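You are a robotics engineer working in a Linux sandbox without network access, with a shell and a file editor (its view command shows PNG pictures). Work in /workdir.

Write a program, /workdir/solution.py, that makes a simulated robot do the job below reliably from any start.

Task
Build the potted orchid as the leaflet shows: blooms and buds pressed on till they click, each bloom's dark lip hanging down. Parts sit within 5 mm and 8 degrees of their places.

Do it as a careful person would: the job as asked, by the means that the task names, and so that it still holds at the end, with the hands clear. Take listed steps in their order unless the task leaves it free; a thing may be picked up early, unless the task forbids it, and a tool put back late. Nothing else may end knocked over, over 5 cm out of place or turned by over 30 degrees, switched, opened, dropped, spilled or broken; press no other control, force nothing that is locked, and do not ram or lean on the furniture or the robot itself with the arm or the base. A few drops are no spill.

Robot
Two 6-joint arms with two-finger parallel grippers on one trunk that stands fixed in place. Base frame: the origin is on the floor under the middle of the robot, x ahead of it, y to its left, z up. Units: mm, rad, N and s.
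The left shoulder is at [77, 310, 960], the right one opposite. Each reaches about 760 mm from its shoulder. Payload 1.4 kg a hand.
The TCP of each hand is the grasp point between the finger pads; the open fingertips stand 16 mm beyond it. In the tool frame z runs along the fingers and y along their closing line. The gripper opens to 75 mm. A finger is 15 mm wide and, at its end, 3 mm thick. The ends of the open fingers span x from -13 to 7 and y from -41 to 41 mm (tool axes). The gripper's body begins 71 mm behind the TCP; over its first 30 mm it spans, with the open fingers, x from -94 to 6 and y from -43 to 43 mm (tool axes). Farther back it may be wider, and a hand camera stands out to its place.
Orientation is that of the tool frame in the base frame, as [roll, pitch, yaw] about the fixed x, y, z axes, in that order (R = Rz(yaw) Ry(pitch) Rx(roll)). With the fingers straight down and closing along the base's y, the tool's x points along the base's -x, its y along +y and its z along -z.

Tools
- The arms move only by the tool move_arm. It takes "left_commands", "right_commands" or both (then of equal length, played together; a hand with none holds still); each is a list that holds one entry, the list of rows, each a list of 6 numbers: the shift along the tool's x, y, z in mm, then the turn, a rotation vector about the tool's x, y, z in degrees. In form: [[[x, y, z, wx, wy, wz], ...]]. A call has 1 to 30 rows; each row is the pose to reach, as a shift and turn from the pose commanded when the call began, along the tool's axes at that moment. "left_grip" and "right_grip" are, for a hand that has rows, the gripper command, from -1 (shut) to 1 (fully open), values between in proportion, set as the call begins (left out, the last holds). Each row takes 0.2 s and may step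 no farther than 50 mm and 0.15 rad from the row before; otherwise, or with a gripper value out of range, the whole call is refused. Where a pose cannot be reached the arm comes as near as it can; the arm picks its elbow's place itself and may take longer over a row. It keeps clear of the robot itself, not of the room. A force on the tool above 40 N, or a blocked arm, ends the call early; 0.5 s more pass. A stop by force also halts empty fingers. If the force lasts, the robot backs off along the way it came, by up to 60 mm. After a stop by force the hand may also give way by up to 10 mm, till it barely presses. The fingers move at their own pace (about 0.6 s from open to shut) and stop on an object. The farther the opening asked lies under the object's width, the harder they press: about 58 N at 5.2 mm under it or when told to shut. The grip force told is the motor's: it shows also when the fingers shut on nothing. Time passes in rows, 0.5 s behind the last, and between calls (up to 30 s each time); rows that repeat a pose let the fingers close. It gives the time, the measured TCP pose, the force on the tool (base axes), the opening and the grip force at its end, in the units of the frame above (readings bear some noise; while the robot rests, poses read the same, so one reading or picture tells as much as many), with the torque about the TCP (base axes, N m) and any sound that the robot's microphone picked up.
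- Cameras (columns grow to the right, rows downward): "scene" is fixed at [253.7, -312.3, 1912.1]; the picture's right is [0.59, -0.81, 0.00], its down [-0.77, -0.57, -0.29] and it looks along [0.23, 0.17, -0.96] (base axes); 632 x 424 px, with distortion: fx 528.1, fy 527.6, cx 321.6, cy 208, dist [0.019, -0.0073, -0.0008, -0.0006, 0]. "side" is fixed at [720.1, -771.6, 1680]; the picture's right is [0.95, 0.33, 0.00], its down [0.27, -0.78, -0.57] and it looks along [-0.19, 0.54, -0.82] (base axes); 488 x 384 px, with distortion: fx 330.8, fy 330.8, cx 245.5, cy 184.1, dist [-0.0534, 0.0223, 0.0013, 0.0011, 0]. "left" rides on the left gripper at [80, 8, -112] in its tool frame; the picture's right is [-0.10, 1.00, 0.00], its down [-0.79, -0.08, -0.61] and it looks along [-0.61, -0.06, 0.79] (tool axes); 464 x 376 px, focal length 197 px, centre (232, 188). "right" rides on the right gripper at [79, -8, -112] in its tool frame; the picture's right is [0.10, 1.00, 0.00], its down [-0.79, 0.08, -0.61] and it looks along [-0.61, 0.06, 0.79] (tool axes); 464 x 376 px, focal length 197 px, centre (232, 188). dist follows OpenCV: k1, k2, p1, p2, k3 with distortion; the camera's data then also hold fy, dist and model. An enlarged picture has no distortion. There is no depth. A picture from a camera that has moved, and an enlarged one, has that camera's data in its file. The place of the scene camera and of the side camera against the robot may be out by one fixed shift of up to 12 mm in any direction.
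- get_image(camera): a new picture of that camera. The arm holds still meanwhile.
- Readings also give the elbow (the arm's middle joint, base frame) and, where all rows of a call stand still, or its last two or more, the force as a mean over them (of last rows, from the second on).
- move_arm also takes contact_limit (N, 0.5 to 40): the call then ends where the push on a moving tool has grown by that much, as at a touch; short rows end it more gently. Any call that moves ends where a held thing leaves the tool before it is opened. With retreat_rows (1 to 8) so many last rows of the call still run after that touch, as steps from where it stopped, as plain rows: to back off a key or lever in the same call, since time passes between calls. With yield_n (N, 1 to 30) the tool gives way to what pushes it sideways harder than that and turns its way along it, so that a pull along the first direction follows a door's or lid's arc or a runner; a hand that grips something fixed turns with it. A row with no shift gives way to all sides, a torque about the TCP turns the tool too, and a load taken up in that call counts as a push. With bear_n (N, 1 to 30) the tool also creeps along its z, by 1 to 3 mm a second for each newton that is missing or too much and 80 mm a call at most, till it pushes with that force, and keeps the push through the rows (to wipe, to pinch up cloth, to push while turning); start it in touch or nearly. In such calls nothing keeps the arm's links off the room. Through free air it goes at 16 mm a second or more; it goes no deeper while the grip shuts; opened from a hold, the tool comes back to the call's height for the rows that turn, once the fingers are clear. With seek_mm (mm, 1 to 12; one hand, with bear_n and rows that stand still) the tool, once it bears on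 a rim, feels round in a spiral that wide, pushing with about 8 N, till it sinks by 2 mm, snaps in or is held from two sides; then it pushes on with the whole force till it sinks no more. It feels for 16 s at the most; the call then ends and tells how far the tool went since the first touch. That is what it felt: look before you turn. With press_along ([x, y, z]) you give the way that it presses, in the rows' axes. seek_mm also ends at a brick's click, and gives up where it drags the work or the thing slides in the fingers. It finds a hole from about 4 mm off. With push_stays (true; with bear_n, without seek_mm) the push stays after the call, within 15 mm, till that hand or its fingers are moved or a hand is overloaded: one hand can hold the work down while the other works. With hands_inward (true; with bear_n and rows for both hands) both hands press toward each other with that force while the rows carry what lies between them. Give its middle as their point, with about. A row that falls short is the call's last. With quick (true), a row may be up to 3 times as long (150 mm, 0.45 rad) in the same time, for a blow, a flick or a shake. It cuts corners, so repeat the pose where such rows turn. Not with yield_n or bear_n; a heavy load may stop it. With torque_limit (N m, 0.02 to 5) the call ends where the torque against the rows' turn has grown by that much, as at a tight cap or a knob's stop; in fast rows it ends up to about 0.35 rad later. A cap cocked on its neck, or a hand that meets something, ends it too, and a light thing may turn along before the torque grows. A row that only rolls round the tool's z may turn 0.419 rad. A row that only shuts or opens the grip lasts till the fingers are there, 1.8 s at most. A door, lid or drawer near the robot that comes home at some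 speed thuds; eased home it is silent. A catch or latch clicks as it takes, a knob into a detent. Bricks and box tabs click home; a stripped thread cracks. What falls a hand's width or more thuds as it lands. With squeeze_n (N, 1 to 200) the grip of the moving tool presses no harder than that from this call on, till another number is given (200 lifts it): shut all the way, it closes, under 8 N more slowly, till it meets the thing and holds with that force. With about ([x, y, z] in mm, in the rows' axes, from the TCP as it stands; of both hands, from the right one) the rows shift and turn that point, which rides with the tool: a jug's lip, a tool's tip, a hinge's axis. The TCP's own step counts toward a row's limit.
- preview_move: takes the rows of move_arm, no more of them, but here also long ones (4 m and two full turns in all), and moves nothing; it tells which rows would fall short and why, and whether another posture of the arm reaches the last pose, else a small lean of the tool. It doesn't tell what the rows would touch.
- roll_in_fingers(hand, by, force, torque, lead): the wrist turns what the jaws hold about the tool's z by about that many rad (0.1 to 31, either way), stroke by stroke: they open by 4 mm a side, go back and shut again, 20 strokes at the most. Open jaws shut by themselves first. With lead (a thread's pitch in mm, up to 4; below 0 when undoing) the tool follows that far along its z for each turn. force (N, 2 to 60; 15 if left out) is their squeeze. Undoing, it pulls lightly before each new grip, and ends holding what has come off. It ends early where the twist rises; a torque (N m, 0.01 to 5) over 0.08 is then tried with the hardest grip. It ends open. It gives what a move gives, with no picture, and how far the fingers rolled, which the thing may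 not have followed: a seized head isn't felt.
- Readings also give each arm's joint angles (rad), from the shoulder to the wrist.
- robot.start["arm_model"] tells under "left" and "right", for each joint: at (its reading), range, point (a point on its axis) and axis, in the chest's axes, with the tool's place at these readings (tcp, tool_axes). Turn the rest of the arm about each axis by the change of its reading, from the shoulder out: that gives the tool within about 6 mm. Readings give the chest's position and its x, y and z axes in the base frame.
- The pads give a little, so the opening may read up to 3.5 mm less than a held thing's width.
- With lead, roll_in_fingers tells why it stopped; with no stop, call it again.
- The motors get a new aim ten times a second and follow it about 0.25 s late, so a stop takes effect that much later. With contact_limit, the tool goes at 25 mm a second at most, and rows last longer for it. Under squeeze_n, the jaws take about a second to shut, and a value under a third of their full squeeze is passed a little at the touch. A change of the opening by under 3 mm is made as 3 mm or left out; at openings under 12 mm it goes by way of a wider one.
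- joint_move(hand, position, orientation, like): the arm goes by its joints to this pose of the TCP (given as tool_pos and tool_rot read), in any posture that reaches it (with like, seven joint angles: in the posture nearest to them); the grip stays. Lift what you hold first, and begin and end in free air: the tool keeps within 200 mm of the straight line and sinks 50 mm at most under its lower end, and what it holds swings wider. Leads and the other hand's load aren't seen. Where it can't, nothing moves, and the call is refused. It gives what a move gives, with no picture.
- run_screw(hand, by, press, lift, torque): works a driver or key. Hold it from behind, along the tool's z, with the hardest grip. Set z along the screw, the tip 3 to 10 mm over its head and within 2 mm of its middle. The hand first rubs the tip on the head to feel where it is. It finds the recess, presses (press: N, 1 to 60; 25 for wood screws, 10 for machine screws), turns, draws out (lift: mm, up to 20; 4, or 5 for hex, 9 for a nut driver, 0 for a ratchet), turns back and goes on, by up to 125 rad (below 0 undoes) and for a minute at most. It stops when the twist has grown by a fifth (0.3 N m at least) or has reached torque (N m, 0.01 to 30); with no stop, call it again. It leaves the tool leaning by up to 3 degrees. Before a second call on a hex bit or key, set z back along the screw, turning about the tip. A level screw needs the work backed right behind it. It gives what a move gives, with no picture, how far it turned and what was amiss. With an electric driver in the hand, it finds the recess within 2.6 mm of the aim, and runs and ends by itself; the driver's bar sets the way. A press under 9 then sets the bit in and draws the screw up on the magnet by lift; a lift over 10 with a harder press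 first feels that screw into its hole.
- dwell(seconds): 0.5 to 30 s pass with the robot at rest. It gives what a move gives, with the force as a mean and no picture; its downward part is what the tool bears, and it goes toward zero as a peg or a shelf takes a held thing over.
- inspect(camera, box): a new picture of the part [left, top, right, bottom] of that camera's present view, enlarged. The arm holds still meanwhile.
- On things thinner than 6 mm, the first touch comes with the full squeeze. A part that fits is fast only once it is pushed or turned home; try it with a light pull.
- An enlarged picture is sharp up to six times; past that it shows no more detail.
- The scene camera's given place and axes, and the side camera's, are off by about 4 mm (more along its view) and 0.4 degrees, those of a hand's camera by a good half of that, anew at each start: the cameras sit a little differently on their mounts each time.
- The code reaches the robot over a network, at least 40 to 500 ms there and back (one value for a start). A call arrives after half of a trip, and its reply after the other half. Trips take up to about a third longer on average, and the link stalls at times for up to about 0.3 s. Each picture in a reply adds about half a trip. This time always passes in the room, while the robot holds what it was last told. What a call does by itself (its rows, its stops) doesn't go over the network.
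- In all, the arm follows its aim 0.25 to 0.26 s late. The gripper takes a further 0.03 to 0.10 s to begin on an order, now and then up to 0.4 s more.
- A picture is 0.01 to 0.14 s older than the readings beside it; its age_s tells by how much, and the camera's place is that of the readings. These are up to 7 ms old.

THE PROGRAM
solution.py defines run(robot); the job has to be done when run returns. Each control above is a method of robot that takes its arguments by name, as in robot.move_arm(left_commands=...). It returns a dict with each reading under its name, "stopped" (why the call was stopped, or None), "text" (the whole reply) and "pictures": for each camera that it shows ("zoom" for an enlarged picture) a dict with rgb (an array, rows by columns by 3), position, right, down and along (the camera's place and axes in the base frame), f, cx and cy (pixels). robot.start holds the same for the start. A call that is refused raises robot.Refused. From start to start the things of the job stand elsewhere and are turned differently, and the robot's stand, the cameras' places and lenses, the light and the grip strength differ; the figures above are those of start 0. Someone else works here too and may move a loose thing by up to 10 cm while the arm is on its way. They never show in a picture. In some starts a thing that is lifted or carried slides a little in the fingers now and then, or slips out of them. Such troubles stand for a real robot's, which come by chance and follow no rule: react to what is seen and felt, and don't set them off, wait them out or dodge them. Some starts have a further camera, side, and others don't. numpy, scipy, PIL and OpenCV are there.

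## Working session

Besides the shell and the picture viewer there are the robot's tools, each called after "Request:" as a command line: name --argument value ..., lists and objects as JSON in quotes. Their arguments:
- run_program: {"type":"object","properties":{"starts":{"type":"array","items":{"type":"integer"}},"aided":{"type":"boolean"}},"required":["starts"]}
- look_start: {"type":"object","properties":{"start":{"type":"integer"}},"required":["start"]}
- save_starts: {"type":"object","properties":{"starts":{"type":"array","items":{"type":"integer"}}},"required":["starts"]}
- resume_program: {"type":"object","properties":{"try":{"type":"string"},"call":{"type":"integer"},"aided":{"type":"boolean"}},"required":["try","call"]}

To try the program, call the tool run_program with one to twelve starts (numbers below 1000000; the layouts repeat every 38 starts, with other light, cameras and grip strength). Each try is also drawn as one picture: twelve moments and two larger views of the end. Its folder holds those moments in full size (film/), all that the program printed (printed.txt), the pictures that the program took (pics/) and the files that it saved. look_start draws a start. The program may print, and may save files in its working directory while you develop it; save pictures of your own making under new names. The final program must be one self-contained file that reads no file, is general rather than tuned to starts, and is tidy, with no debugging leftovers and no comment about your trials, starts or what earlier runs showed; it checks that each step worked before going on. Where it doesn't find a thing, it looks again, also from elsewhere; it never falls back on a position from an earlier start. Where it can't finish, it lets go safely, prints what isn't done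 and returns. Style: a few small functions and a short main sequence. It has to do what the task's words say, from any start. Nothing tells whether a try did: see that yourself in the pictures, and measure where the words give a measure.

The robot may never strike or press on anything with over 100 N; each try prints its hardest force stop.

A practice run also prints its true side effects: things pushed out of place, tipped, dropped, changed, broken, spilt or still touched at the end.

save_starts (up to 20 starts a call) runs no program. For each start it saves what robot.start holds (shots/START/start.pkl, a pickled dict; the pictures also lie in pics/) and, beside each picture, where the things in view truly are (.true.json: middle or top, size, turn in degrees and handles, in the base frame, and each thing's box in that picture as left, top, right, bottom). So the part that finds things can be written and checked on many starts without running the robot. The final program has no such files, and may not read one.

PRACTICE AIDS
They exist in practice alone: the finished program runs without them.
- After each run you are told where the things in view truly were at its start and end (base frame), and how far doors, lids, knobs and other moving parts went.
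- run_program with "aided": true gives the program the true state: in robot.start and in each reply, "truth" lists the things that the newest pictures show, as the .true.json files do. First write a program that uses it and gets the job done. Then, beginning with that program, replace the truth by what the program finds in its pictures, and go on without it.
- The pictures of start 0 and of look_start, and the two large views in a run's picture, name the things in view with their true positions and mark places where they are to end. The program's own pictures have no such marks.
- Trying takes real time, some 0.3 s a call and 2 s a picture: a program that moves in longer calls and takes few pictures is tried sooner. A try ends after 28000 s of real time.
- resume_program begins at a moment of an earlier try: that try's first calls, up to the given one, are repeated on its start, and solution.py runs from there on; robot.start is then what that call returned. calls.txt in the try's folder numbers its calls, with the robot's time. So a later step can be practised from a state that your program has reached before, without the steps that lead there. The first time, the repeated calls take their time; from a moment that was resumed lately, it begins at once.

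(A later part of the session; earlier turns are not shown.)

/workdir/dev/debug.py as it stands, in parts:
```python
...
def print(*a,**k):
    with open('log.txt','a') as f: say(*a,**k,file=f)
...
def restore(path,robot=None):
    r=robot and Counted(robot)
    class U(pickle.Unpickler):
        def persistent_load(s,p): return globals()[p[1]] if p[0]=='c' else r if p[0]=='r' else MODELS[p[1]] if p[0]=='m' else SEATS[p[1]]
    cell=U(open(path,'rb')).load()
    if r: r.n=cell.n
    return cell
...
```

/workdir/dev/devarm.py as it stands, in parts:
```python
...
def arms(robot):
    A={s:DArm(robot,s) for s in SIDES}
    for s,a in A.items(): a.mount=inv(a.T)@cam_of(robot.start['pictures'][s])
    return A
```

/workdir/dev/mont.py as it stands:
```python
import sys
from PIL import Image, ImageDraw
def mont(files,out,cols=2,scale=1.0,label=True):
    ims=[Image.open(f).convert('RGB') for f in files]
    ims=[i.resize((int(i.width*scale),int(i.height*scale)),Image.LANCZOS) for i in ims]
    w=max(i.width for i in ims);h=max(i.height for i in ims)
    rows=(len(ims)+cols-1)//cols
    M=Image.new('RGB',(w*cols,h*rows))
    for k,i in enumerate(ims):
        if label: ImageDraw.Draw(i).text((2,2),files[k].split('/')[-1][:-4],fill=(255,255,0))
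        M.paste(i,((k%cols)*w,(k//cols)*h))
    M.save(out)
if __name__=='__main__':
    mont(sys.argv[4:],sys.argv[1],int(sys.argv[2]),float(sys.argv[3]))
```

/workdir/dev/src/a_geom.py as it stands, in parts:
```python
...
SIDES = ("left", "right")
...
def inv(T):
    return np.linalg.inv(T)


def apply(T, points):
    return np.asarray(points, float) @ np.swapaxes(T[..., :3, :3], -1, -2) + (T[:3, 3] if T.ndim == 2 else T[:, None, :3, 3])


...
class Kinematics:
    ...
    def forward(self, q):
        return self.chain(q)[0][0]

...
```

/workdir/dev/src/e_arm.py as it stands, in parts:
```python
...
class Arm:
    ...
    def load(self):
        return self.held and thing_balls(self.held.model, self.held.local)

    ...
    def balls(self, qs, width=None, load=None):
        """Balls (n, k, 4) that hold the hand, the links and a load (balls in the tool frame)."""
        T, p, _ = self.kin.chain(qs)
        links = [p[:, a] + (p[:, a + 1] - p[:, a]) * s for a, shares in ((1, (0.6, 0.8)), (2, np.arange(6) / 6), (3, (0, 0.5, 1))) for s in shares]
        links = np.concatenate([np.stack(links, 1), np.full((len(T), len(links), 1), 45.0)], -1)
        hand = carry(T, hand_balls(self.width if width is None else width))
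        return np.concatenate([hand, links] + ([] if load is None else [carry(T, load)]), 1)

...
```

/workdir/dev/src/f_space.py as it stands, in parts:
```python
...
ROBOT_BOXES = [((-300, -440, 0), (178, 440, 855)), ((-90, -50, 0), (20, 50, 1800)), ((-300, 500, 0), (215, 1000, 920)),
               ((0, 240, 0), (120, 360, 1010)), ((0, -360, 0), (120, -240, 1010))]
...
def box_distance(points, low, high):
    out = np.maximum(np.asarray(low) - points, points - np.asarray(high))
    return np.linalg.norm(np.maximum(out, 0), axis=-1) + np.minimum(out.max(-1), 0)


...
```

View /tmp/m.png

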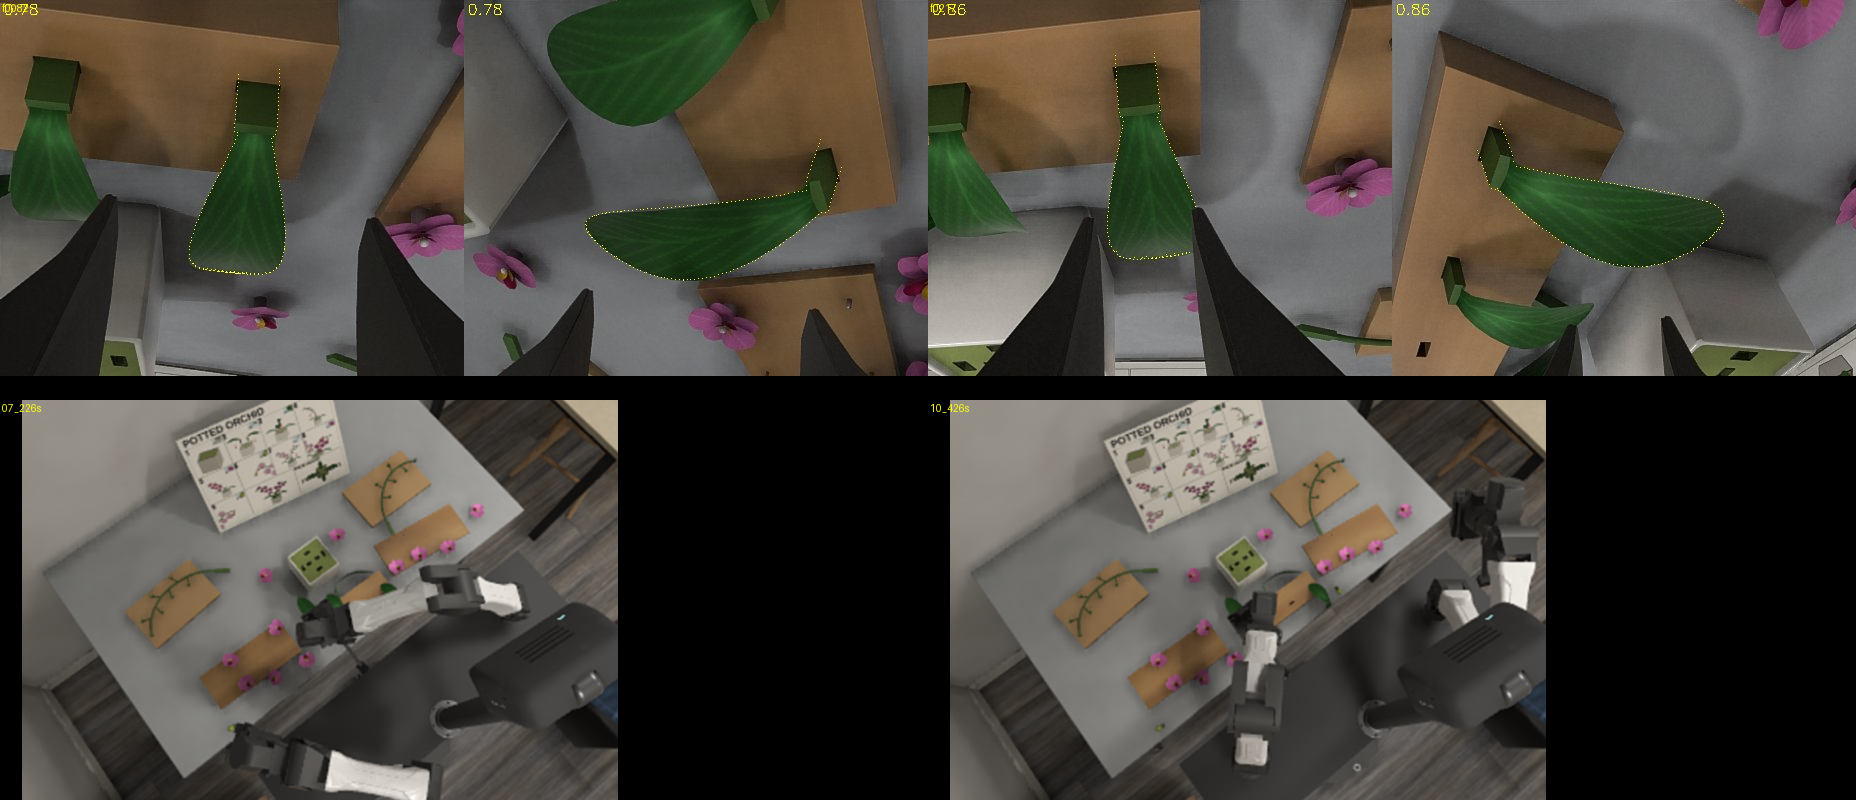

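```bash
cd /workdir/runs/026_start6; awk '/\[72\|/{f=1} f' log.txt | head -12;  awk '/\[149\|/{f=1} f' log.txt | head -30 | cut -c1-200; awk '/\[315\|/{f=1} f' log.txt | head -16 | cut -c1-200; ls f*.jpg | tr '\n' ' '
```

```text
   [72|201] enter right  miss [ 0.2  1.9 -0.2] 0.4deg F [-0.1, -1.3, 2.0]
   [74|204] shut right 35 N width 13.2
   [74|204] take right short leaf tcp in thing [-3.4  1.6 35.9] z [ 0.1   0.   -0.99] y [ 0. -1. -0.] tilt 22
  [75|206] check_hold right
   [76|206] locate True short leaf 0.93 [ 0.6  0.  -0.6 -0.1 -1.  -0.5]
  [76|206] lay_down right T[ 521. -566.  742.]
  [77] TXT stopped in row 6 (right hand): the held thing left the tool; the commanded pose is now the measured one
   [77|209] TROUBLE the right arm was stopped: stopped in row 6 (right hand): the held thing left the tool; the commanded pose is now the measured one
place_pot: the right arm was stopped: stopped in row 6 (right hand): the held thing left the tool; the commanded pose is now the measured one
[77|209] recover
 [77|209] check_hold right
  [78|209] locate False short leaf 0.03 [-0.  0.  0.  0. -0. -0.]
  [149|396] locate True long leaf 0.78 [-1.1 -0.4 -0.3 -0.4  3.3  0.3]
 [149|396] put_in right #0 long leaf
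  [150|402] watch left 0.6
   [152|410] -> True cpu 0.4
  [154|410] locate True pot 0.93 [ 2.   0.4 -0.6  0.1  0.   0.4] long leaf 0.84 [ 2.4  0.9  0.2  1.8  1.1 -2.5]
  [154|410]    offset 3.3 38.7 4.5deg [ 0.4  3.3 38.7  2.8  1.9 -3. ]
  [157|418] approach right  miss [0.6 0.9 1.2] 0.2deg F [4.2, 0.3, 2.4]
  [159|418] locate True pot 0.93 [-3.   1.7 -0.5  0.2  0.3  0.2] long leaf 0.89 [-0.5 -0.1  0.5  0.1  1.1 -0.6]
  [159|418]    offset 3.9 26.3 1.6deg [-0.8 -3.9 26.3 -0.3  1.1 -1.1]
  [162|426] approach right  miss [ 0.2 -0.4 -1.4] 0.2deg F [8.6, 1.5, 1.9]
  [164|426] locate True pot 0.92 [-0.   0.1  0.3  0.2  0.1 -0. ] long leaf 0.88 [-0.2  0.   0.3 -0.1  0.5 -0.4]
  [164|426]    offset 0.1 22.6 0.6deg [-0.1 -0.1 22.6 -0.2  0.5 -0.2]
  [165|431] wiggle right (0.0,) miss [-0.1  0.9  8.7] 0.5deg F [0.4, 1.3, 1.5]
  [167|431] locate True pot 0.92 [ 0.3 -1.4 -1.  -0.1  0.  -0.1] long leaf 0.81 [ 0.4  0.1 -0.6  0.3 -0.7  0.2]
  [167|431]    offset 2.6 27.1 1.3deg [ 2.6  0.2 27.1 -0.2 -1.1  0.7]
  [169|438] wiggle right (4.0,) miss [ 1.8 -3.2  5.8] 0.8deg F [0.3, 0.2, -1.9]
  [171|438] locate True pot 0.92 [ 0.4  0.   1.6  0.  -0.1 -0. ] long leaf 0.88 [-0.1 -0.2  0.2 -0.4  0.3  0.3]
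  [171|438]    offset 4.3 22.3 1.3deg [-3.7 -2.1 22.3 -0.9  0.9  0.1]
  [174|446] approach right  miss [-0.5 -0.5 -0.8] 0.1deg F [3.5, -0.7, 1.6]
  [176|446] locate True pot 0.94 [-0.8  1.4 -1.6  0.   0.1  0.1] long leaf 0.82 [-0.1 -0.   0.8 -0.2  0.6 -1. ]
  [176|446]    offset 1.6 25.5 1.3deg [-1.5 -0.6 25.5 -0.3  0.5 -1.1]
  [179|453] approach right  miss [0.3 0.8 0.4] 0.3deg F [1.2, -0.2, 2.1]
  [181|453] locate True pot 0.92 [-0.1  0.2 -0.2  0.   0.1  0. ] long leaf 0.80 [-0.1  0.  -0.7  0.2 -0.6  0.9]
  [181|453]    offset 1.4 24.1 1.4deg [ 1.3 -0.4 24.1  0.2 -1.   0.9]
  [182|459] wiggle right (0.0,) miss [ 3.  -0.3  5.3] 1.0deg F [13.0, 2.9, 2.8]
  [184|459] locate True pot 0.93 [ 0.6 -0.7  1.1  0.1 -0.1 -0.1] long leaf 0.84 [ 0.1 -0.1  0.4 -0.3  0.5 -0. ]
  [184|459]    offset 3.1 22.4 1.0deg [ 1.1 -2.9 22.4 -0.9  0.1 -0.2]
  [187|467] approach right  miss [2.6 0.6 1.5] 0.2deg F [1.8, 0.0, 3.7]
  [189|467] locate True pot 0.94 [-0.5  0.4 -1.  -0.1 -0.   0. ] long leaf 0.86 [ 0.1  0.  -0.5  0.2 -0.2  0.2]
  [189|467]    offset 3.3 25.6 0.3deg [-1.  -3.1 25.6  0.2 -0.2  0.1]
  [315|692] locate True long leaf 0.80 [-1.3  0.4  0.2  0.5  4.3  0.2]
 [315|692] put_in right #0 long leaf
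  [316|698] watch left 0.6
   [317|704] -> True cpu 0.4
  [319|704] locate True pot 0.93 [-0.3  1.4  0.3  0.2  0.2  0.4] long leaf 0.74 [ 2.6  0.4 -1.1  2.  -2.1 -1.8]
  [319|704]    offset 17.1 32.4 4.4deg [16.7  3.4 32.4  4.3 -0.  -0.8]
  [322|712] approach right  miss [12.8  5.7 -2.1] 0.8deg F [7.2, 0.3, 5.0]
  [324|712] locate True pot 0.93 [-0.   0.6 -0.2  0.1  0.1  0.1] long leaf 0.82 [-0.9 -0.2  0.1 -0.4  1.2 -1.7]
  [324|712]    offset 13.0 22.2 2.5deg [  3.6 -12.5  22.2   0.4   1.6  -1.8]
  [327|720] approach right  miss [19.8  8.6 -2.2] 1.0deg F [9.8, 1.7, 6.6]
  [329|720] locate True pot 0.92 [ 1.  -0.   0.6  0.  -0.1 -0. ] long leaf 0.82 [-1.9 -0.4  0.7 -0.6  2.6 -0.4]
  [329|720]    offset 21.5 22.4 2.4deg [  7.2 -20.3  22.4  -1.3   2.   -0.5]
  [332|727] approach right  miss [20.9  7.3 -2.8] 1.0deg F [8.4, 0.7, 6.3]
  [334|727] locate True pot 0.91 [ 0.3 -0.3 -0.3 -0.1 -0.1 -0. ] long leaf 0.79 [-1.9 -0.4  0.7 -0.6  2.4 -0.4]
  [334|727]    offset 22.4 22.6 2.4deg [  5.6 -21.7  22.6  -1.3   1.9  -0.6]
  [337|736] approach right  miss [18.9  7.1 -2.4] 0.8deg F [6.0, -0.1, 5.6]
f0065.jpg f0076.jpg f0078.jpg f0093.jpg f0097.jpg f0107.jpg f0109.jpg f0113.jpg f0118.jpg f0128.jpg f0131.jpg f0140.jpg f0149.jpg f0154.jpg f0159.jpg f0164.jpg f0167.jpg f0171.jpg f0176.jpg f0181.jpg f0184.jpg f0189.jpg f0194.jpg f0197.jpg f0201.jpg f0205.jpg f0210.jpg f0215.jpg f0220.jpg f0223.jpg f0228.jpg f0233.jpg f0236.jpg f0241.jpg f0244.jpg f0248.jpg f0252.jpg f0257.jpg f0262.jpg f0265.jpg f0269.jpg f0273.jpg f0278.jpg f0282.jpg f0285.jpg f0305.jpg f0315.jpg f0319.jpg f0324.jpg f0329.jpg f0334.jpg f0339.jpg f0344.jpg f0349.jpg f0354.jpg f0359.jpg f0364.jpg f0369.jpg f0371.jpg f0375.jpg f0406.jpg f0434.jpg f0451.jpg 
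```

```bash
cd /workdir/runs/026_start6; python /workdir/dev/mont.py /tmp/m.png 2 0.85 f0164.jpg f0167.jpg f0329.jpg f0076.jpg film/06*.png film/08*.png
```

```text
(no output)
```

View /tmp/m.png

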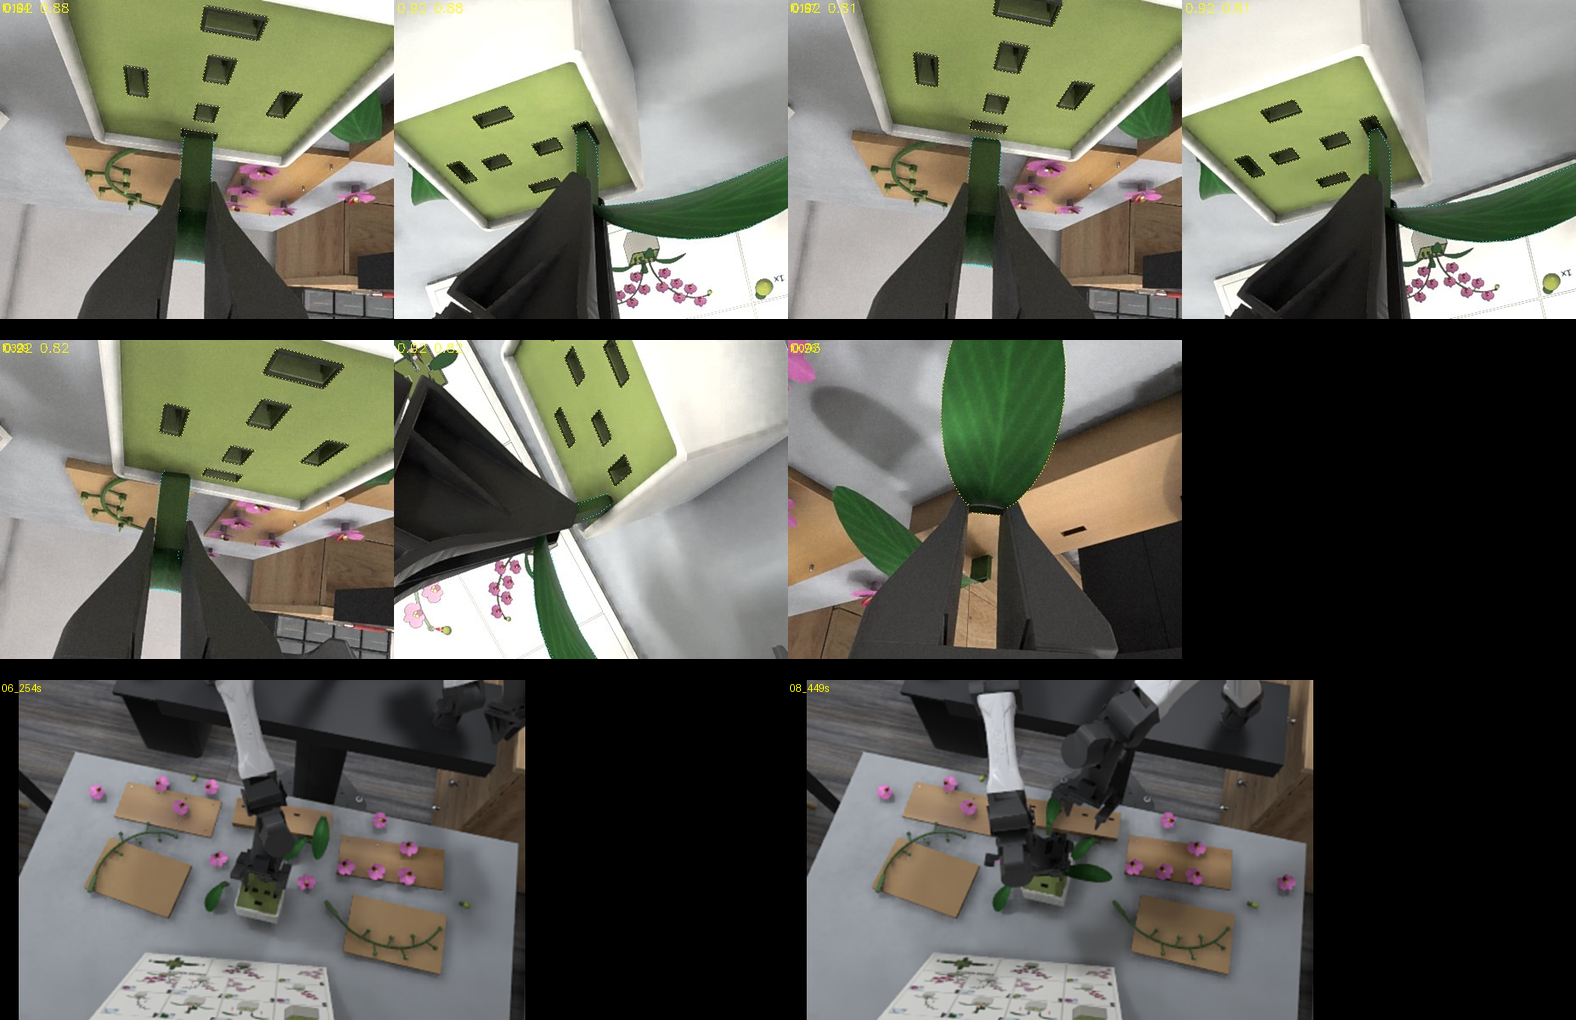

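```bash
cd /workdir/runs/026_start6; python -c "
import pickle,numpy as np
np.set_printoptions(precision=0,suppress=True,linewidth=200)
T=pickle.load(open('trace.pkl','rb'))
for n,side,qs,read,w,F in T:
    if side=='right' and (146<n<190 or 275<n<330): print(n,len(qs),'read',read*1000,'cmd-read',(qs[-1]-read)*1000,'last step',(qs[-2]-qs[max(-3,-len(qs))])*1000 if len(qs)>1 else '',F)
"
```

```text
147 1 read [1002.  670. 1754.  291. 2028.  922.] cmd-read [-13.  39. -41.  15.   4.   7.] last step  [-5.3, -6.1, 1.3]
148 10 read [ 999.  595. 1714.  394. 2025.  915.] cmd-read [-10. -11. -41.  39.   7.  14.] last step [-0. -8. -6. 14. -0. -0.] [-0.7, -0.6, -4.7]
150 22 read [  383.  1017.   775.  1018.   948. -1026.] cmd-read [ -4.   9.  37. -27.  29.  23.] last step [ 17.  11.  23. -46.   4.  20.] [0.3, -0.4, 3.4]
155 8 read [  372.  1022.   845.   948.   920. -1094.] cmd-read [ -5.  -2.  52. -37.  28.  19.] last step [ 3.  2.  8. -9.  3.  3.] [1.9, -0.7, 3.0]
156 8 read [  369.  1015.   864.   934.   909. -1104.] cmd-read [ -2. -12.  50. -39.  35.  26.] last step [ 3.  2.  8. -9.  3.  3.] [7.3, 0.6, 3.9]
157 8 read [  373.   988.   900.   904.   916. -1092.] cmd-read [ -4.  -2.  31. -26.  33.  19.] last step [ 3.  2.  8. -9.  3.  3.] [4.2, 0.3, 2.4]
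160 8 read [  367.   986.   919.   898.   892. -1114.] cmd-read [ -3.  -7.  37. -32.  30.  23.] last step [ 3.  2.  7. -9.  3.  3.] [-4.5, -1.8, 0.8]
161 8 read [  368.   988.   928.   889.   890. -1110.] cmd-read [ -3. -13.  34. -27.  29.  21.] last step [ 3.  2.  7. -9.  3.  3.] [7.1, 1.3, 1.2]
162 8 read [  366.   984.   928.   892.   885. -1116.] cmd-read [ -1. -15.  32. -25.  33.  25.] last step [ 3.  2.  7. -9.  3.  3.] [8.6, 1.5, 1.9]
165 20 read [  360.   982.   922.   900.   871. -1128.] cmd-read [-13.  -3.  47. -16.   3.  13.] last step [-1.  0. 48. -0. -1. -2.] [0.4, 1.3, 1.5]
168 20 read [  360.   982.   929.   894.   904. -1122.] cmd-read [-10. -13.  58.   8.  49.  14.] last step [ -1. -32.  47.   1.   1.  -1.] [10.4, 3.5, 3.8]
169 2 read [  360.   980.   929.   894.   902. -1122.] cmd-read [ -8. -28.  10. -12.  18.  15.] last step [0. 0. 0. 0. 0. 0.] [0.3, 0.2, -1.9]
172 8 read [  365.   981.   909.   910.   885. -1108.] cmd-read [ -4.  -9.  40. -32.  29.  20.] last step [ 3.  2.  7. -9.  3.  3.] [5.0, 0.9, 2.0]
173 8 read [  364.   982.   902.   913.   881. -1111.] cmd-read [ -4.  -6.  53. -40.  31.  20.] last step [ 3.  2.  7. -9.  3.  3.] [2.5, -0.5, 2.1]
174 8 read [  362.   982.   926.   898.   881. -1113.] cmd-read [ -3.  -3.  40. -32.  33.  22.] last step [ 3.  2.  7. -9.  3.  3.] [3.5, -0.7, 1.6]
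177 7 read [  361.   990.   908.   909.   866. -1134.] cmd-read [ -3.   6.  35. -23.  32.  20.] last step [ 3.  2.  7. -9.  3.  3.] [2.8, -0.2, 2.8]
178 8 read [  362.   996.   896.   926.   869. -1137.] cmd-read [ -4.  10.  38. -30.  28.  23.] last step [ 3.  2.  7. -9.  3.  3.] [0.4, -1.0, 2.7]
179 8 read [  361.  1006.   890.   925.   860. -1135.] cmd-read [ -4.   5.  45. -33.  34.  22.] last step [ 3.  2.  7. -9.  3.  3.] [1.2, -0.2, 2.1]
182 20 read [  360.   983.   936.   871.   880. -1110.] cmd-read [-10. -21.  38. -21.  33.  20.] last step [ -1. -40.  52. -33.   1.   0.] [13.0, 2.9, 2.8]
185 9 read [  358.   988.   914.   909.   867. -1119.] cmd-read [ -4.  10.  40. -33.  33.  23.] last step [ 3.  2.  7. -9.  3.  3.] [-0.6, -1.3, 2.7]
186 8 read [  356.   990.   922.   901.   866. -1117.] cmd-read [ -2.  11.  31. -26.  36.  23.] last step [ 3.  2.  7. -9.  3.  3.] [1.7, -1.0, 2.6]
187 8 read [  358.  1001.   889.   917.   871. -1117.] cmd-read [ -2.   1.  56. -37.  33.  22.] last step [ 3.  2.  7. -9.  3.  3.] [1.8, 0.0, 3.7]
276 8 read [  305.   968.  1052.   769.   670. -1140.] cmd-read [  2. -14.  52. -45.  50.  16.] last step [ 3.  3.  5. -8.  3.  3.] [10.7, -0.5, 4.8]
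279 8 read [  307.   965.  1053.   763.   681. -1160.] cmd-read [ -1.  -8.  46. -38.  34.  25.] last step [ 3.  3.  5. -8.  3.  3.] [2.8, -0.1, 0.8]
280 8 read [  306.   966.  1051.   768.   670. -1154.] cmd-read [ -2.  -4.  42. -37.  35.  25.] last step [ 3.  3.  5. -8.  3.  3.] [4.0, 0.1, 2.5]
281 7 read [  306.   955.   978.   838.   672. -1146.] cmd-read [ -4. -40.  21. -17.  30.  19.] last step [-0. -3. -8. 11. -0. -0.] [-4.4, -0.1, -3.1]
284 26 read [1165.  513. 2158. -317. 2440.  816.] cmd-read [-1. 32. -9. 11. 34. 21.] last step [  7.  12.   8. -13.   5.   8.] [0.5, -0.4, 3.7]
286 12 read [1124.  579. 2048. -172. 2330.  874.] cmd-read [-18.  50. -39.  40. -17.  31.] last step [ -5.   8.  -9.  12. -13.   5.] [-4.1, -7.1, 5.8]
287 3 read [1125.  581. 2061. -202. 2333.  877.] cmd-read [-19.  59.  -6.  30. -20.  28.] last step [ -2.  11.   1. -13.  -0.   0.] [-3.7, -0.5, 9.6]
288 2 read [1124.  583. 2061. -208. 2334.  876.] cmd-read [-18.  69.  -6.  24. -21.  29.] last step [0. 0. 0. 0. 0. 0.] [-5.4, -1.7, 10.9]
289 1 read [1117.  620. 2073. -212. 2313.  878.] cmd-read [-11.  32. -18.  28.   0.  27.] last step  [-1.4, -0.3, 3.5]
290 8 read [1133.  593. 2074. -170. 2316.  902.] cmd-read [ 58. -90.  23. 138.  65.  88.] last step [ 13. -17.   5.  23.   6.  15.] [4.0, 5.8, -3.6]
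292 45 read [-482. -848. 2383.  887. 1641.  150.] cmd-read [-122.  -90.  -56.  132.  -65.  -86.] last step [ -0. -10.  27. -44.  -0.  -0.] [2.6, 0.9, 4.1]
302 29 read [ 882.  499. 1766.  309. 1602. -376.] cmd-read [ 41. -55.  27.  22.  33.  36.] last step [21. 20. -8. -9. -0. -8.] [-6.2, -7.5, 0.8]
304 8 read [ 977.  527. 1726.  461. 1906.  873.] cmd-read [ 47. -84.   8.  90.  46.  80.] last step [ 14.  -1.  -3.  25.  32. 133.] [2.0, 1.4, -2.6]
306 1 read [ 977.  523. 1732.  461. 1908.  885.] cmd-read [ 47. -80.   2.  90.  44.  68.] last step  [2.0, 2.2, -3.1]
307 4 read [ 959.  610. 1721.  439. 1849.  872.] cmd-read [ 47. -45.  44.  62.  13.  65.] last step [ 39.  25.  30.  38. -25.  33.] [-1.3, -2.3, 2.2]
308 9 read [ 938.  657. 1705.  400. 1849.  854.] cmd-read [ 27. -47.  30.  27.  14.  47.] last step [-2.  6. -2. -6. -2. -2.] [-6.0, -7.3, 1.0]
309 9 read [ 950.  648. 1723.  406. 1850.  868.] cmd-read [ 32. -47.  28.  38.  17.  50.] last step [-2.  6. -2. -6. -2. -2.] [-5.4, -4.5, 2.1]
310 9 read [ 969.  644. 1737.  415. 1859.  873.] cmd-read [ 31. -46.  22.  46.  12.  51.] last step [-2.  6. -2. -6. -2. -2.] [-4.9, -6.0, 0.5]
311 7 read [ 965.  683. 1715.  414. 1847.  858.] cmd-read [ 26. -33.  32.   8.  17.  56.] last step [-2.  9. -2. -8. -1. -2.] [-7.2, -7.5, 5.6]
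312 1 read [ 963.  686. 1710.  419. 1850.  857.] cmd-read [ 28. -37.  37.   3.  15.  57.] last step  [-6.9, -9.1, 5.1]
313 1 read [ 963.  686. 1710.  418. 1850.  857.] cmd-read [ 28. -36.  37.   5.  15.  57.] last step  [-7.1, -8.8, 4.9]
314 9 read [ 961.  652. 1682.  480. 1848.  854.] cmd-read [ 30. -94.  21.  63.  17.  60.] last step [-0. -9. -7. 16. -0. -0.] [-1.4, -0.3, -4.2]
316 21 read [  393.  1001.   871.   896.   867. -1040.] cmd-read [   6. -130.  225.  -93.   27.   44.] last step [ 19.  17.  10. -43.   6.  24.] [1.2, 0.6, 2.7]
320 8 read [  392.  1003.   894.   872.   871. -1078.] cmd-read [  10. -121.  237. -102.   47.   27.] last step [ 3.  2.  6. -8.  3.  3.] [10.0, 1.3, 8.1]
321 8 read [  381.  1005.   906.   845.   890. -1099.] cmd-read [   6. -125.  228.  -92.   36.   34.] last step [ 3.  2.  6. -8.  3.  3.] [-2.1, -0.6, 3.7]
322 8 read [  371.  1006.   907.   835.   883. -1094.] cmd-read [   7. -127.  230.  -98.   35.   31.] last step [ 3.  2.  6. -8.  3.  3.] [7.2, 0.3, 5.0]
325 8 read [  361.  1044.   846.   868.   843. -1127.] cmd-read [   8. -141.  256. -105.   38.   25.] last step [ 3.  2.  6. -8.  3.  3.] [8.6, 1.5, 5.2]
326 8 read [  361.  1044.   848.   861.   840. -1134.] cmd-read [   8. -140.  257. -115.   43.   28.] last step [ 3.  2.  6. -8.  3.  3.] [10.8, 0.4, 6.8]
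327 8 read [  361.  1039.   861.   837.   841. -1126.] cmd-read [   7. -136.  247. -108.   46.   20.] last step [ 3.  2.  6. -8.  3.  3.] [9.8, 1.7, 6.6]
```

```bash
cd /workdir; grep TXT runs/026_start*/log.txt | cut -c1-260 | awk '{k=$0; gsub(/[0-9.]+/,"",k); if(!(k in s)){s[k]=1; print}}'; cat dev/x6.py | head -30; cat dev/ed.py dev/off.py dev/common.py | head -90
```

```text
runs/026_start2/log.txt:  [85] TXT right hand out of reach, approached as far as the arm can: row 8 (row 8: the arm would meet the robot's body; short by 6.0 mm and 0.0 rad)
runs/026_start6/log.txt:  [77] TXT stopped in row 6 (right hand): the held thing left the tool; the commanded pose is now the measured one
runs/026_start6/log.txt:  [408] TXT right hand out of reach, approached as far as the arm can: row 2 (row 2: joint 4 at its end (1 is at the shoulder); short by 23.0 mm and 0.035 rad)


def run(robot):
    cell=restore('/workdir/runs/023_start2/c_place_pot.pkl',robot); rng=np.random.default_rng(0); out=[]
    arm=cell.arms[1]; arm.grip(0,20)
    for tilt,yaw in (20,0),(45,40),(35,-40):
        sp=cell.space()
        P=np.array([shift(x,y,TABLE+1)@turn(Z,yaw)@turn(Y,180-tilt)@shift(0,0,-16) for x in range(400,640,10) for y in range(-520,-60,10)])
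        room=sp.room(arm,shift(z=22)@P,0,enough=20); P=P[(room+3*np.minimum(arm.kin.inverse(P)[1],0.4)).argmax()]
        cell.go(arm,arm.joints(shift(z=40)@P)); arm.straight(P); q0=arm.goal.copy(); T,p,a=arm.nominal.chain(q0); tip=apply(T[0],16*Z)
        Jt=np.cross(a[0],tip-p[0]).T/1000; K=np.array([80,80,80,25,10,10.])
        for F in [(0,0,-5),(0,0,-10),(0,0,-15),(4,0,-15),(-4,0,-15),(0,4,-15),(0,-4,-15),(0,0,-20),(0,0,-10)]:
            q=q0+Jt.T@F/K
            arm.send([between(arm.command,arm.nominal.forward(q),s) for s in (.25,.5,.75,1,1,1,1)])
            r=cell.robot.last; T,p,a=arm.nominal.chain(arm.read)
            J=np.r_[np.cross(a[0],T[0,:3,3]-p[0]).T/1000,a[0].T]
            out.append((q-arm.read,J.T@np.r_[r[arm.side+'_contact_force'],r[arm.side+'_torque']]))
            print(F,r[arm.side+'_contact_force'],r[arm.side+'_torque'],'dq',(arm.read-q0)*1000,'tip',apply(T[0],16*Z)-tip)
        arm.straight(shift(z=40)@P)
    pickle.dump(out,open('k.pkl','wb'))
"""sub(file, old, new): exact unique replacement in dev/src"""
import glob
def sub(f,old,new):
    p=glob.glob('/workdir/dev/src/%s_*.py'%f)[0] if len(f)==1 else f
    s=open(p).read(); assert s.count(old)==1,(p,s.count(old),old[:60]); open(p,'w').write(s.replace(old,new))
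def redef(f,name,new):
    """replace a top-level def/class, or a method (name with 4 leading blanks)"""
    import re
    p=glob.glob('/workdir/dev/src/%s_*.py'%f)[0]; s=open(p).read(); ind=name[:len(name)-len(name.lstrip())]
    m=re.search(r'^%s(def|class) %s\b.*?(?=^\n*%s|\Z)'%(ind,name.strip(),r'\n(?=\S)' if not ind else r'\n(?= {0,4}\S)'),s,re.S|re.M); assert m,name
    if new: s=s[:m.start()]+new.strip('\n')+'\n'+s[m.end():]
    else: s=s[:m.start()]+s[m.end():].lstrip('\n')
    open(p,'w').write(s)
exec(open('/workdir/dev/common.py').read())
class FakeRobot:
    def __init__(s,n): s.start=pickle.load(open(f'/workdir/shots/{n}/start.pkl','rb'))
def offline(n):
    cell=Cell(FakeRobot(n)); L,cell.table=pickle.load(open(f'/workdir/dev/layout{n}.pkl','rb')); cell.things=[Thing(k,T) for k,T in L]
    for t in cell.things:
        if t.kind in STEMS:
            m=t.middle; R=frame(Z,t.T[:3,0]); t.T=settle(t.kind,shift(*m)@R@shift(*-t.model.middle),cell.things)
    for a in cell.arms: a.read=a.goal=PARKS[0].copy()
    return cell
import glob,pickle,json,sys,time
for f in sorted(glob.glob('/workdir/dev/src/*.py')): exec(compile(open(f).read(),f,'exec'))
exec(open('/workdir/dev/debug.py').read()); print=say
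from PIL import Image
np.set_printoptions(precision=2,suppress=True,linewidth=200)
def loadpic(path):
    p=json.load(open(path[:-4]+'.json')); p['rgb']=np.array(Image.open(path).convert('RGB')); return p
def draw(view,model,T,img=None,col=(255,255,0),up=1):
    if img is None: img=np.clip(view.rgb*170,0,255).astype(np.uint8).copy(); img=cv2.resize(img,None,fx=up,fy=up,interpolation=cv2.INTER_CUBIC)
    a,n,c=outline(view,model,T,3)
    if len(a):
      for p in view.project(apply(T,a)):
        x,y=np.round((p+.5)*up-.5).astype(int)
        if 0<=x<img.shape[1] and 0<=y<img.shape[0]: img[y,x]=col
    return img
def sheet(imgs,out,cols=4,scale=1):
    if scale!=1: imgs=[cv2.resize(i,None,fx=scale,fy=scale,interpolation=cv2.INTER_AREA) for i in imgs]
    h=max(i.shape[0] for i in imgs);w=max(i.shape[1] for i in imgs); rows=(len(imgs)+cols-1)//cols
    M=np.zeros((h*rows,w*cols,3),np.uint8)
    for k,i in enumerate(imgs): M[(k//cols)*h:(k//cols)*h+i.shape[0],(k%cols)*w:(k%cols)*w+i.shape[1]]=i
    Image.fromarray(M).save(out)
def label(img,t):
    cv2.putText(img,str(t),(3,14),cv2.FONT_HERSHEY_SIMPLEX,0.5,(255,255,0),1); return img
def greywhite(rgb):
    x=rgb.reshape(-1,3).astype(float); s=x.sum(1); k=(s>np.percentile(s,50))&((x.max(1)-x.min(1))<0.25*x.max(1))
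    return np.median(x[k],0) if k.sum()>50 else np.full(3,130.)
def bundle(make,params,obs,sig,rounds=(6,4,3,3),spreads=None,verbose=True):
    """obs: list of dict(views=[...],T=pose,spread=info,prior=pose). Refines shape params and the poses."""
    params=np.array(params,float); p0=params.copy(); n=len(params)
    for reach in rounds:
        cache={}
        def shape(arg):
            if arg not in cache:
                mk=make if arg is None else lambda p:make(p,arg)
                m=mk(params); cache[arg]=m,np.stack([(mk(params+np.eye(n)[k]*1e-3).vertices-m.vertices)/1e-3 for k in range(n)],-1)
            return cache[arg]
        H=np.diag(np.asarray(sig,float)**-2.0*np.ones(n)); g=H@(p0-params); R=[]
        for o in obs:
            m,dV=shape(o.get('arg'))
            o['T'],o['share'],_=fit(m,o['T'],o['views'],o['spread'],(reach,reach),o.get('prior'))
            T=o['T']; A=np.zeros((6+n,6+n)); A[:6,:6]=o['spread']; bb=np.zeros(6+n)
            if o.get('prior') is not None: bb[:6]=o['spread']@twist(inv(T)@o['prior'])
            for view in o['views']:
                a,b,t,normal,colour=outline(view,m,T,3.0)
                if len(a)<8: continue
                local=m.vertices[a]+(m.vertices[b]-m.vertices[a])*t[:,None]
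                miss,clear=find_edges(view,view.project(apply(T,local)),normal,colour,reach)
                M=inv(view.camera)@T; c=apply(M,local)
                slope=(np.c_[normal,-np.sum(normal*c[:,:2],1)/c[:,2]]*(view.f/c[:,2:]))@M[:3,:3]
                d=dV[a]+(dV[b]-dV[a])*t[:,None,None]
                Jm=np.c_[slope,np.cross(local,slope),np.einsum('nc,nck->nk',slope,d)]
                w=(clear>0.3)/(1+(miss/max(reach/2.5,1))**2)**2*0.25
                A+=Jm.T@(Jm*w[:,None]); bb+=Jm.T@(miss*w); R.append(np.abs(miss[clear>0.3]))
            S=A[6:,:6]@np.linalg.inv(A[:6,:6]); H+=A[6:,6:]-S@A[:6,6:]; g+=bb[6:]-S@bb[:6]
        params+=np.linalg.solve(H,g)
        if verbose: print('reach',reach,'median miss px',np.median(np.concatenate(R)).round(3),'share',np.mean([o['share'] for o in obs]).round(3))
    return params,np.sqrt(np.diag(np.linalg.inv(H)))
```

```bash
cd /workdir/runs/026_start6; ls; sed -n 286,293p calls.txt | cut -c1-300; awk '/\[286\|/{f=1} f' log.txt | head -8; grep -rh "joints allow" /workdir/runs/*/printed.txt /workdir/runs/*/log.txt 2>/dev/null | cut -c1-300 | awk '{k=$0; gsub(/[-0-9.]+/,"",k); if(!(k in s)){s[k]=1; print}}' | head -5; python -c "
import pickle,numpy as np
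np.set_printoptions(precision=0,suppress=True,linewidth=200)
T=pickle.load(open('trace.pkl','rb'))
for n,side,qs,read,w,F in T:
    if side=='right' and n in (288,289,290): print(n,qs*1000)
s=pickle.load(open('/workdir/shots/6/start.pkl','rb')); print(np.array(s['arm_model']['right']['range'])*1000)
"
```

```text
c_build_step00.pkl
c_build_step01.pkl
c_calibrate.pkl
c_make_room.pkl
c_place_pot.pkl
calls.txt
f0065.jpg
f0076.jpg
f0078.jpg
f0093.jpg
f0097.jpg
f0107.jpg
f0109.jpg
f0113.jpg
f0118.jpg
f0128.jpg
f0131.jpg
f0140.jpg
f0149.jpg
f0154.jpg
f0159.jpg
f0164.jpg
f0167.jpg
f0171.jpg
f0176.jpg
f0181.jpg
f0184.jpg
f0189.jpg
f0194.jpg
f0197.jpg
f0201.jpg
f0205.jpg
f0210.jpg
f0215.jpg
f0220.jpg
f0223.jpg
f0228.jpg
f0233.jpg
f0236.jpg
f0241.jpg
f0244.jpg
f0248.jpg
f0252.jpg
f0257.jpg
f0262.jpg
f0265.jpg
f0269.jpg
f0273.jpg
f0278.jpg
f0282.jpg
f0285.jpg
f0305.jpg
f0315.jpg
f0319.jpg
f0324.jpg
f0329.jpg
f0334.jpg
f0339.jpg
f0344.jpg
f0349.jpg
f0354.jpg
f0359.jpg
f0364.jpg
f0369.jpg
f0371.jpg
f0375.jpg
f0406.jpg
f0434.jpg
f0451.jpg
film
film.png
log.txt
pics
printed.txt
solution.py
trace.pkl
286 638.3 s move_arm
287 639.6 s move_arm
288 640.7 s move_arm
289 641.9 s move_arm
290 643.2 s move_arm
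291 648.6 s move_arm
292 653.7 s move_arm
293 653.9 s inspect
right joints allow a turn about the tool's z of: [1.571, -2.618]
  [1] TXT left joints allow a turn about the tool's z of: [2.967, -1.396]
  [3] TXT right joints allow a turn about the tool's z of: [1.571, -2.618]
288 [[1106.  652. 2055. -184. 2313.  905.]
 [1106.  652. 2055. -184. 2313.  905.]]
289 [[1106.  652. 2055. -184. 2313.  905.]]
290 [[1116.  611. 2055. -157. 2344.  905.]
 [1130.  593. 2064. -138. 2350.  918.]
 [1142.  574. 2072. -119. 2356.  932.]
 [1154.  556. 2080.  -98. 2362.  946.]
 [1166.  538. 2086.  -77. 2369.  961.]
 [1178.  521. 2092.  -55. 2375.  976.]
 [1191.  503. 2097.  -32. 2381.  991.]
 [1191.  503. 2097.  -32. 2381.  991.]]
[[-2583.  3019.]
 [-1536.  2059.]
 [    0.     0.]
 [   35.  3054.]
 [-1536.  1536.]
 [   35.  3107.]
 [-2059.  2059.]]
```

```bash
cd /workdir/runs/026_start6; awk '/\[282\|/{f=1} f' log.txt | head -12 | cut -c1-250; grep -c . printed.txt; grep TXT log.txt | cut -c1-220
```

```text
  [282|621] locate True long leaf 0.87 [-3.9 -0.6 -0.6 -1.7  9.5  2.1]
 [282|621] lay_down right T[358.  58. 748.]
  [284|634] check_hold right
   [285|634] locate True long leaf 0.78 [ 4.5  0.3 -0.2  0.4 -8.8  0.6]
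  [288|640] enter right  miss [ 2.3  4.2 16.2] 4.5deg F [-5.4, -1.7, 10.9]
  [288|640] release right
  [290] TXT right hand out of reach, approached as far as the arm can: row 3 (row 3: the arm would meet the robot's body; short by 3.0 mm and 0.0 rad)
 [290|643] search
[301|653] build_step #0 long leaf
 [301|653] examine right long leaf@[396  58 758] T[342.  52. 786.]
  [305|674] locate True long leaf 0.78 [-7.1  1.3 -3.9  0.1  3.4  0.8]
 [305|674] grasp right long leaf@[389  59 753] 55
15
  [77] TXT stopped in row 6 (right hand): the held thing left the tool; the commanded pose is now the measured one
  [290] TXT right hand out of reach, approached as far as the arm can: row 3 (row 3: the arm would meet the robot's body; short by 3.0 mm and 0.0 rad)
  [380] TXT right hand out of reach, approached as far as the arm can: row 3 (row 3: the arm would meet the robot's body; short by 6.0 mm and 0.0 rad)
  [382] TXT right hand out of reach, approached as far as the arm can: row 18 (row 18: the arm would meet the robot's body; short by 5.0 mm and 0.0 rad)
  [408] TXT right hand out of reach, approached as far as the arm can: row 2 (row 2: joint 4 at its end (1 is at the shoulder); short by 23.0 mm and 0.035 rad)
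  [420] TXT right hand out of reach, approached as far as the arm can: row 2 (row 2: joint 4 at its end (1 is at the shoulder); short by 9.0 mm and 0.052 rad)
  [431] TXT right hand out of reach, approached as far as the arm can: row 4 (row 4: the arm would meet the robot's body; short by 26.0 mm and 0.017 rad)
  [433] TXT right hand out of reach, approached as far as the arm can: row 1 (row 1: the arm would meet the robot's body; short by 9.0 mm and 0.052 rad)
  [436] TXT right hand out of reach, approached as far as the arm can: row 1 (row 1: the arm would meet the robot's body; short by 9.0 mm and 0.052 rad)
  [437] TXT right hand out of reach, approached as far as the arm can: row 1 (row 1: the arm would meet the robot's body; short by 27.0 mm and 0.07 rad)
  [440] TXT right hand out of reach, approached as far as the arm can: row 2 (row 2: the arm would meet the robot's body; short by 5.0 mm and 0.0 rad)
  [441] TXT right hand out of reach, approached as far as the arm can: row 1 (row 1: the arm would meet the robot's body; short by 4.0 mm and 0.0 rad)
  [442] TXT right hand out of reach, approached as far as the arm can: row 1 (row 1: the arm would meet the robot's body; short by 4.0 mm and 0.0 rad)
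  [447] TXT right hand out of reach, approached as far as the arm can: row 3 (row 3: joint 4 at its end (1 is at the shoulder); short by 15.0 mm and 0.07 rad)
  [449] TXT right hand out of reach, approached as far as the arm can: row 1 (row 1: the arm would meet the robot's body; short by 6.0 mm and 0.035 rad)
  [450] TXT right hand out of reach, approached as far as the arm can: row 1 (row 1: the arm would meet the robot's body; short by 5.0 mm and 0.0 rad)
```

```bash
cd /workdir; cat > dev/g3.py <<'E'
exec(open('/workdir/dev/common.py').read())
for run,calls in ('026_start2',(87,90,127)),('026_start6',(290,)):
    cell=restore(f'runs/{run}/c_build_step00.pkl'); T=pickle.load(open(f'runs/{run}/trace.pkl','rb'))
    for n,side,qs,read,w,F in T:
        if n in calls:
            arm=cell.arms[SIDES.index(side)]
            for q in (read,qs[2 if n==290 else -1].astype(float)):
                b=arm.balls(q)[0]; P=arm.nominal.forward(q)
                d=np.array([box_distance(b[:,:3],*c)-b[:,3] for c in ROBOT_BOXES]); i,j=np.unravel_index(d.argmin(),d.shape)
                print(n,'tcp',P[:3,3],'z',P[:3,2],'x',P[:3,0],'box',i,'gap %.0f'%d.min(),'ball',b[j],'in tool',apply(inv(arm.kin.forward(q)),b[j,:3]))
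E
python dev/g3.py; grep -l preview dev/*.py; python dev/mont.py /tmp/m.png 2 1.3 start0/pics/000_side.png shots/2/pics/000_side.png 2>&1 | tail -1; ls shots/2/pics shots/6/pics
```

```text
87 tcp [301.98 107.6  814.06] z [ 0.5   0.05 -0.86] x [-0.87  0.04 -0.5 ] box 0 gap 3 ball [169.27 100.98 875.18  17.  ] in tool [  88.   -8. -122.]
87 tcp [304.61 101.01 790.81] z [ 0.48  0.04 -0.88] x [-0.88  0.03 -0.47] box 0 gap -16 ball [173.97  94.45 855.78  17.  ] in tool [  88.   -8. -122.]
90 tcp [302.18 107.8  813.86] z [ 0.5   0.05 -0.86] x [-0.87  0.04 -0.5 ] box 0 gap 3 ball [169.41 101.08 874.84  17.  ] in tool [  88.   -8. -122.]
90 tcp [323.79 110.93 773.22] z [ 0.49  0.07 -0.87] x [-0.87  0.04 -0.49] box 0 gap -4 ball [191.36 119.06 836.97  17.  ] in tool [  88.    8. -122.]
127 tcp [306.18  98.4  810.06] z [ 0.49  0.02 -0.87] x [-0.87  0.03 -0.49] box 0 gap 1 ball [174.55  94.81 873.47  17.  ] in tool [  88.   -8. -122.]
127 tcp [334.09 103.23 759.74] z [ 0.48  0.04 -0.87] x [-0.88  0.04 -0.48] box 0 gap 7 ball [202.41 114.   824.46  17.  ] in tool [  88.    8. -122.]
290 tcp [326.69  64.38 796.36] z [ 0.8   0.11 -0.59] x [-0.6   0.08 -0.8 ] box 0 gap -4 ball [190.9   69.79 800.    17.  ] in tool [  88.    8. -122.]
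290 tcp [325.47  57.95 802.45] z [ 0.81  0.08 -0.58] x [-0.58  0.09 -0.81] box 0 gap -5 ball [189.81  68.28 803.95  17.  ] in tool [  88.    8. -122.]
shots/2/pics:
000_left.json
000_left.png
000_left.true.json
000_right.json
000_right.png
000_right.true.json
000_scene.json
000_scene.png
000_scene.true.json
000_side.json
000_side.png
000_side.true.json

shots/6/pics:
000_left.json
000_left.png
000_left.true.json
000_right.json
000_right.png
000_right.true.json
000_scene.json
000_scene.png
000_scene.true.json
000_side.json
000_side.png
000_side.true.json
```

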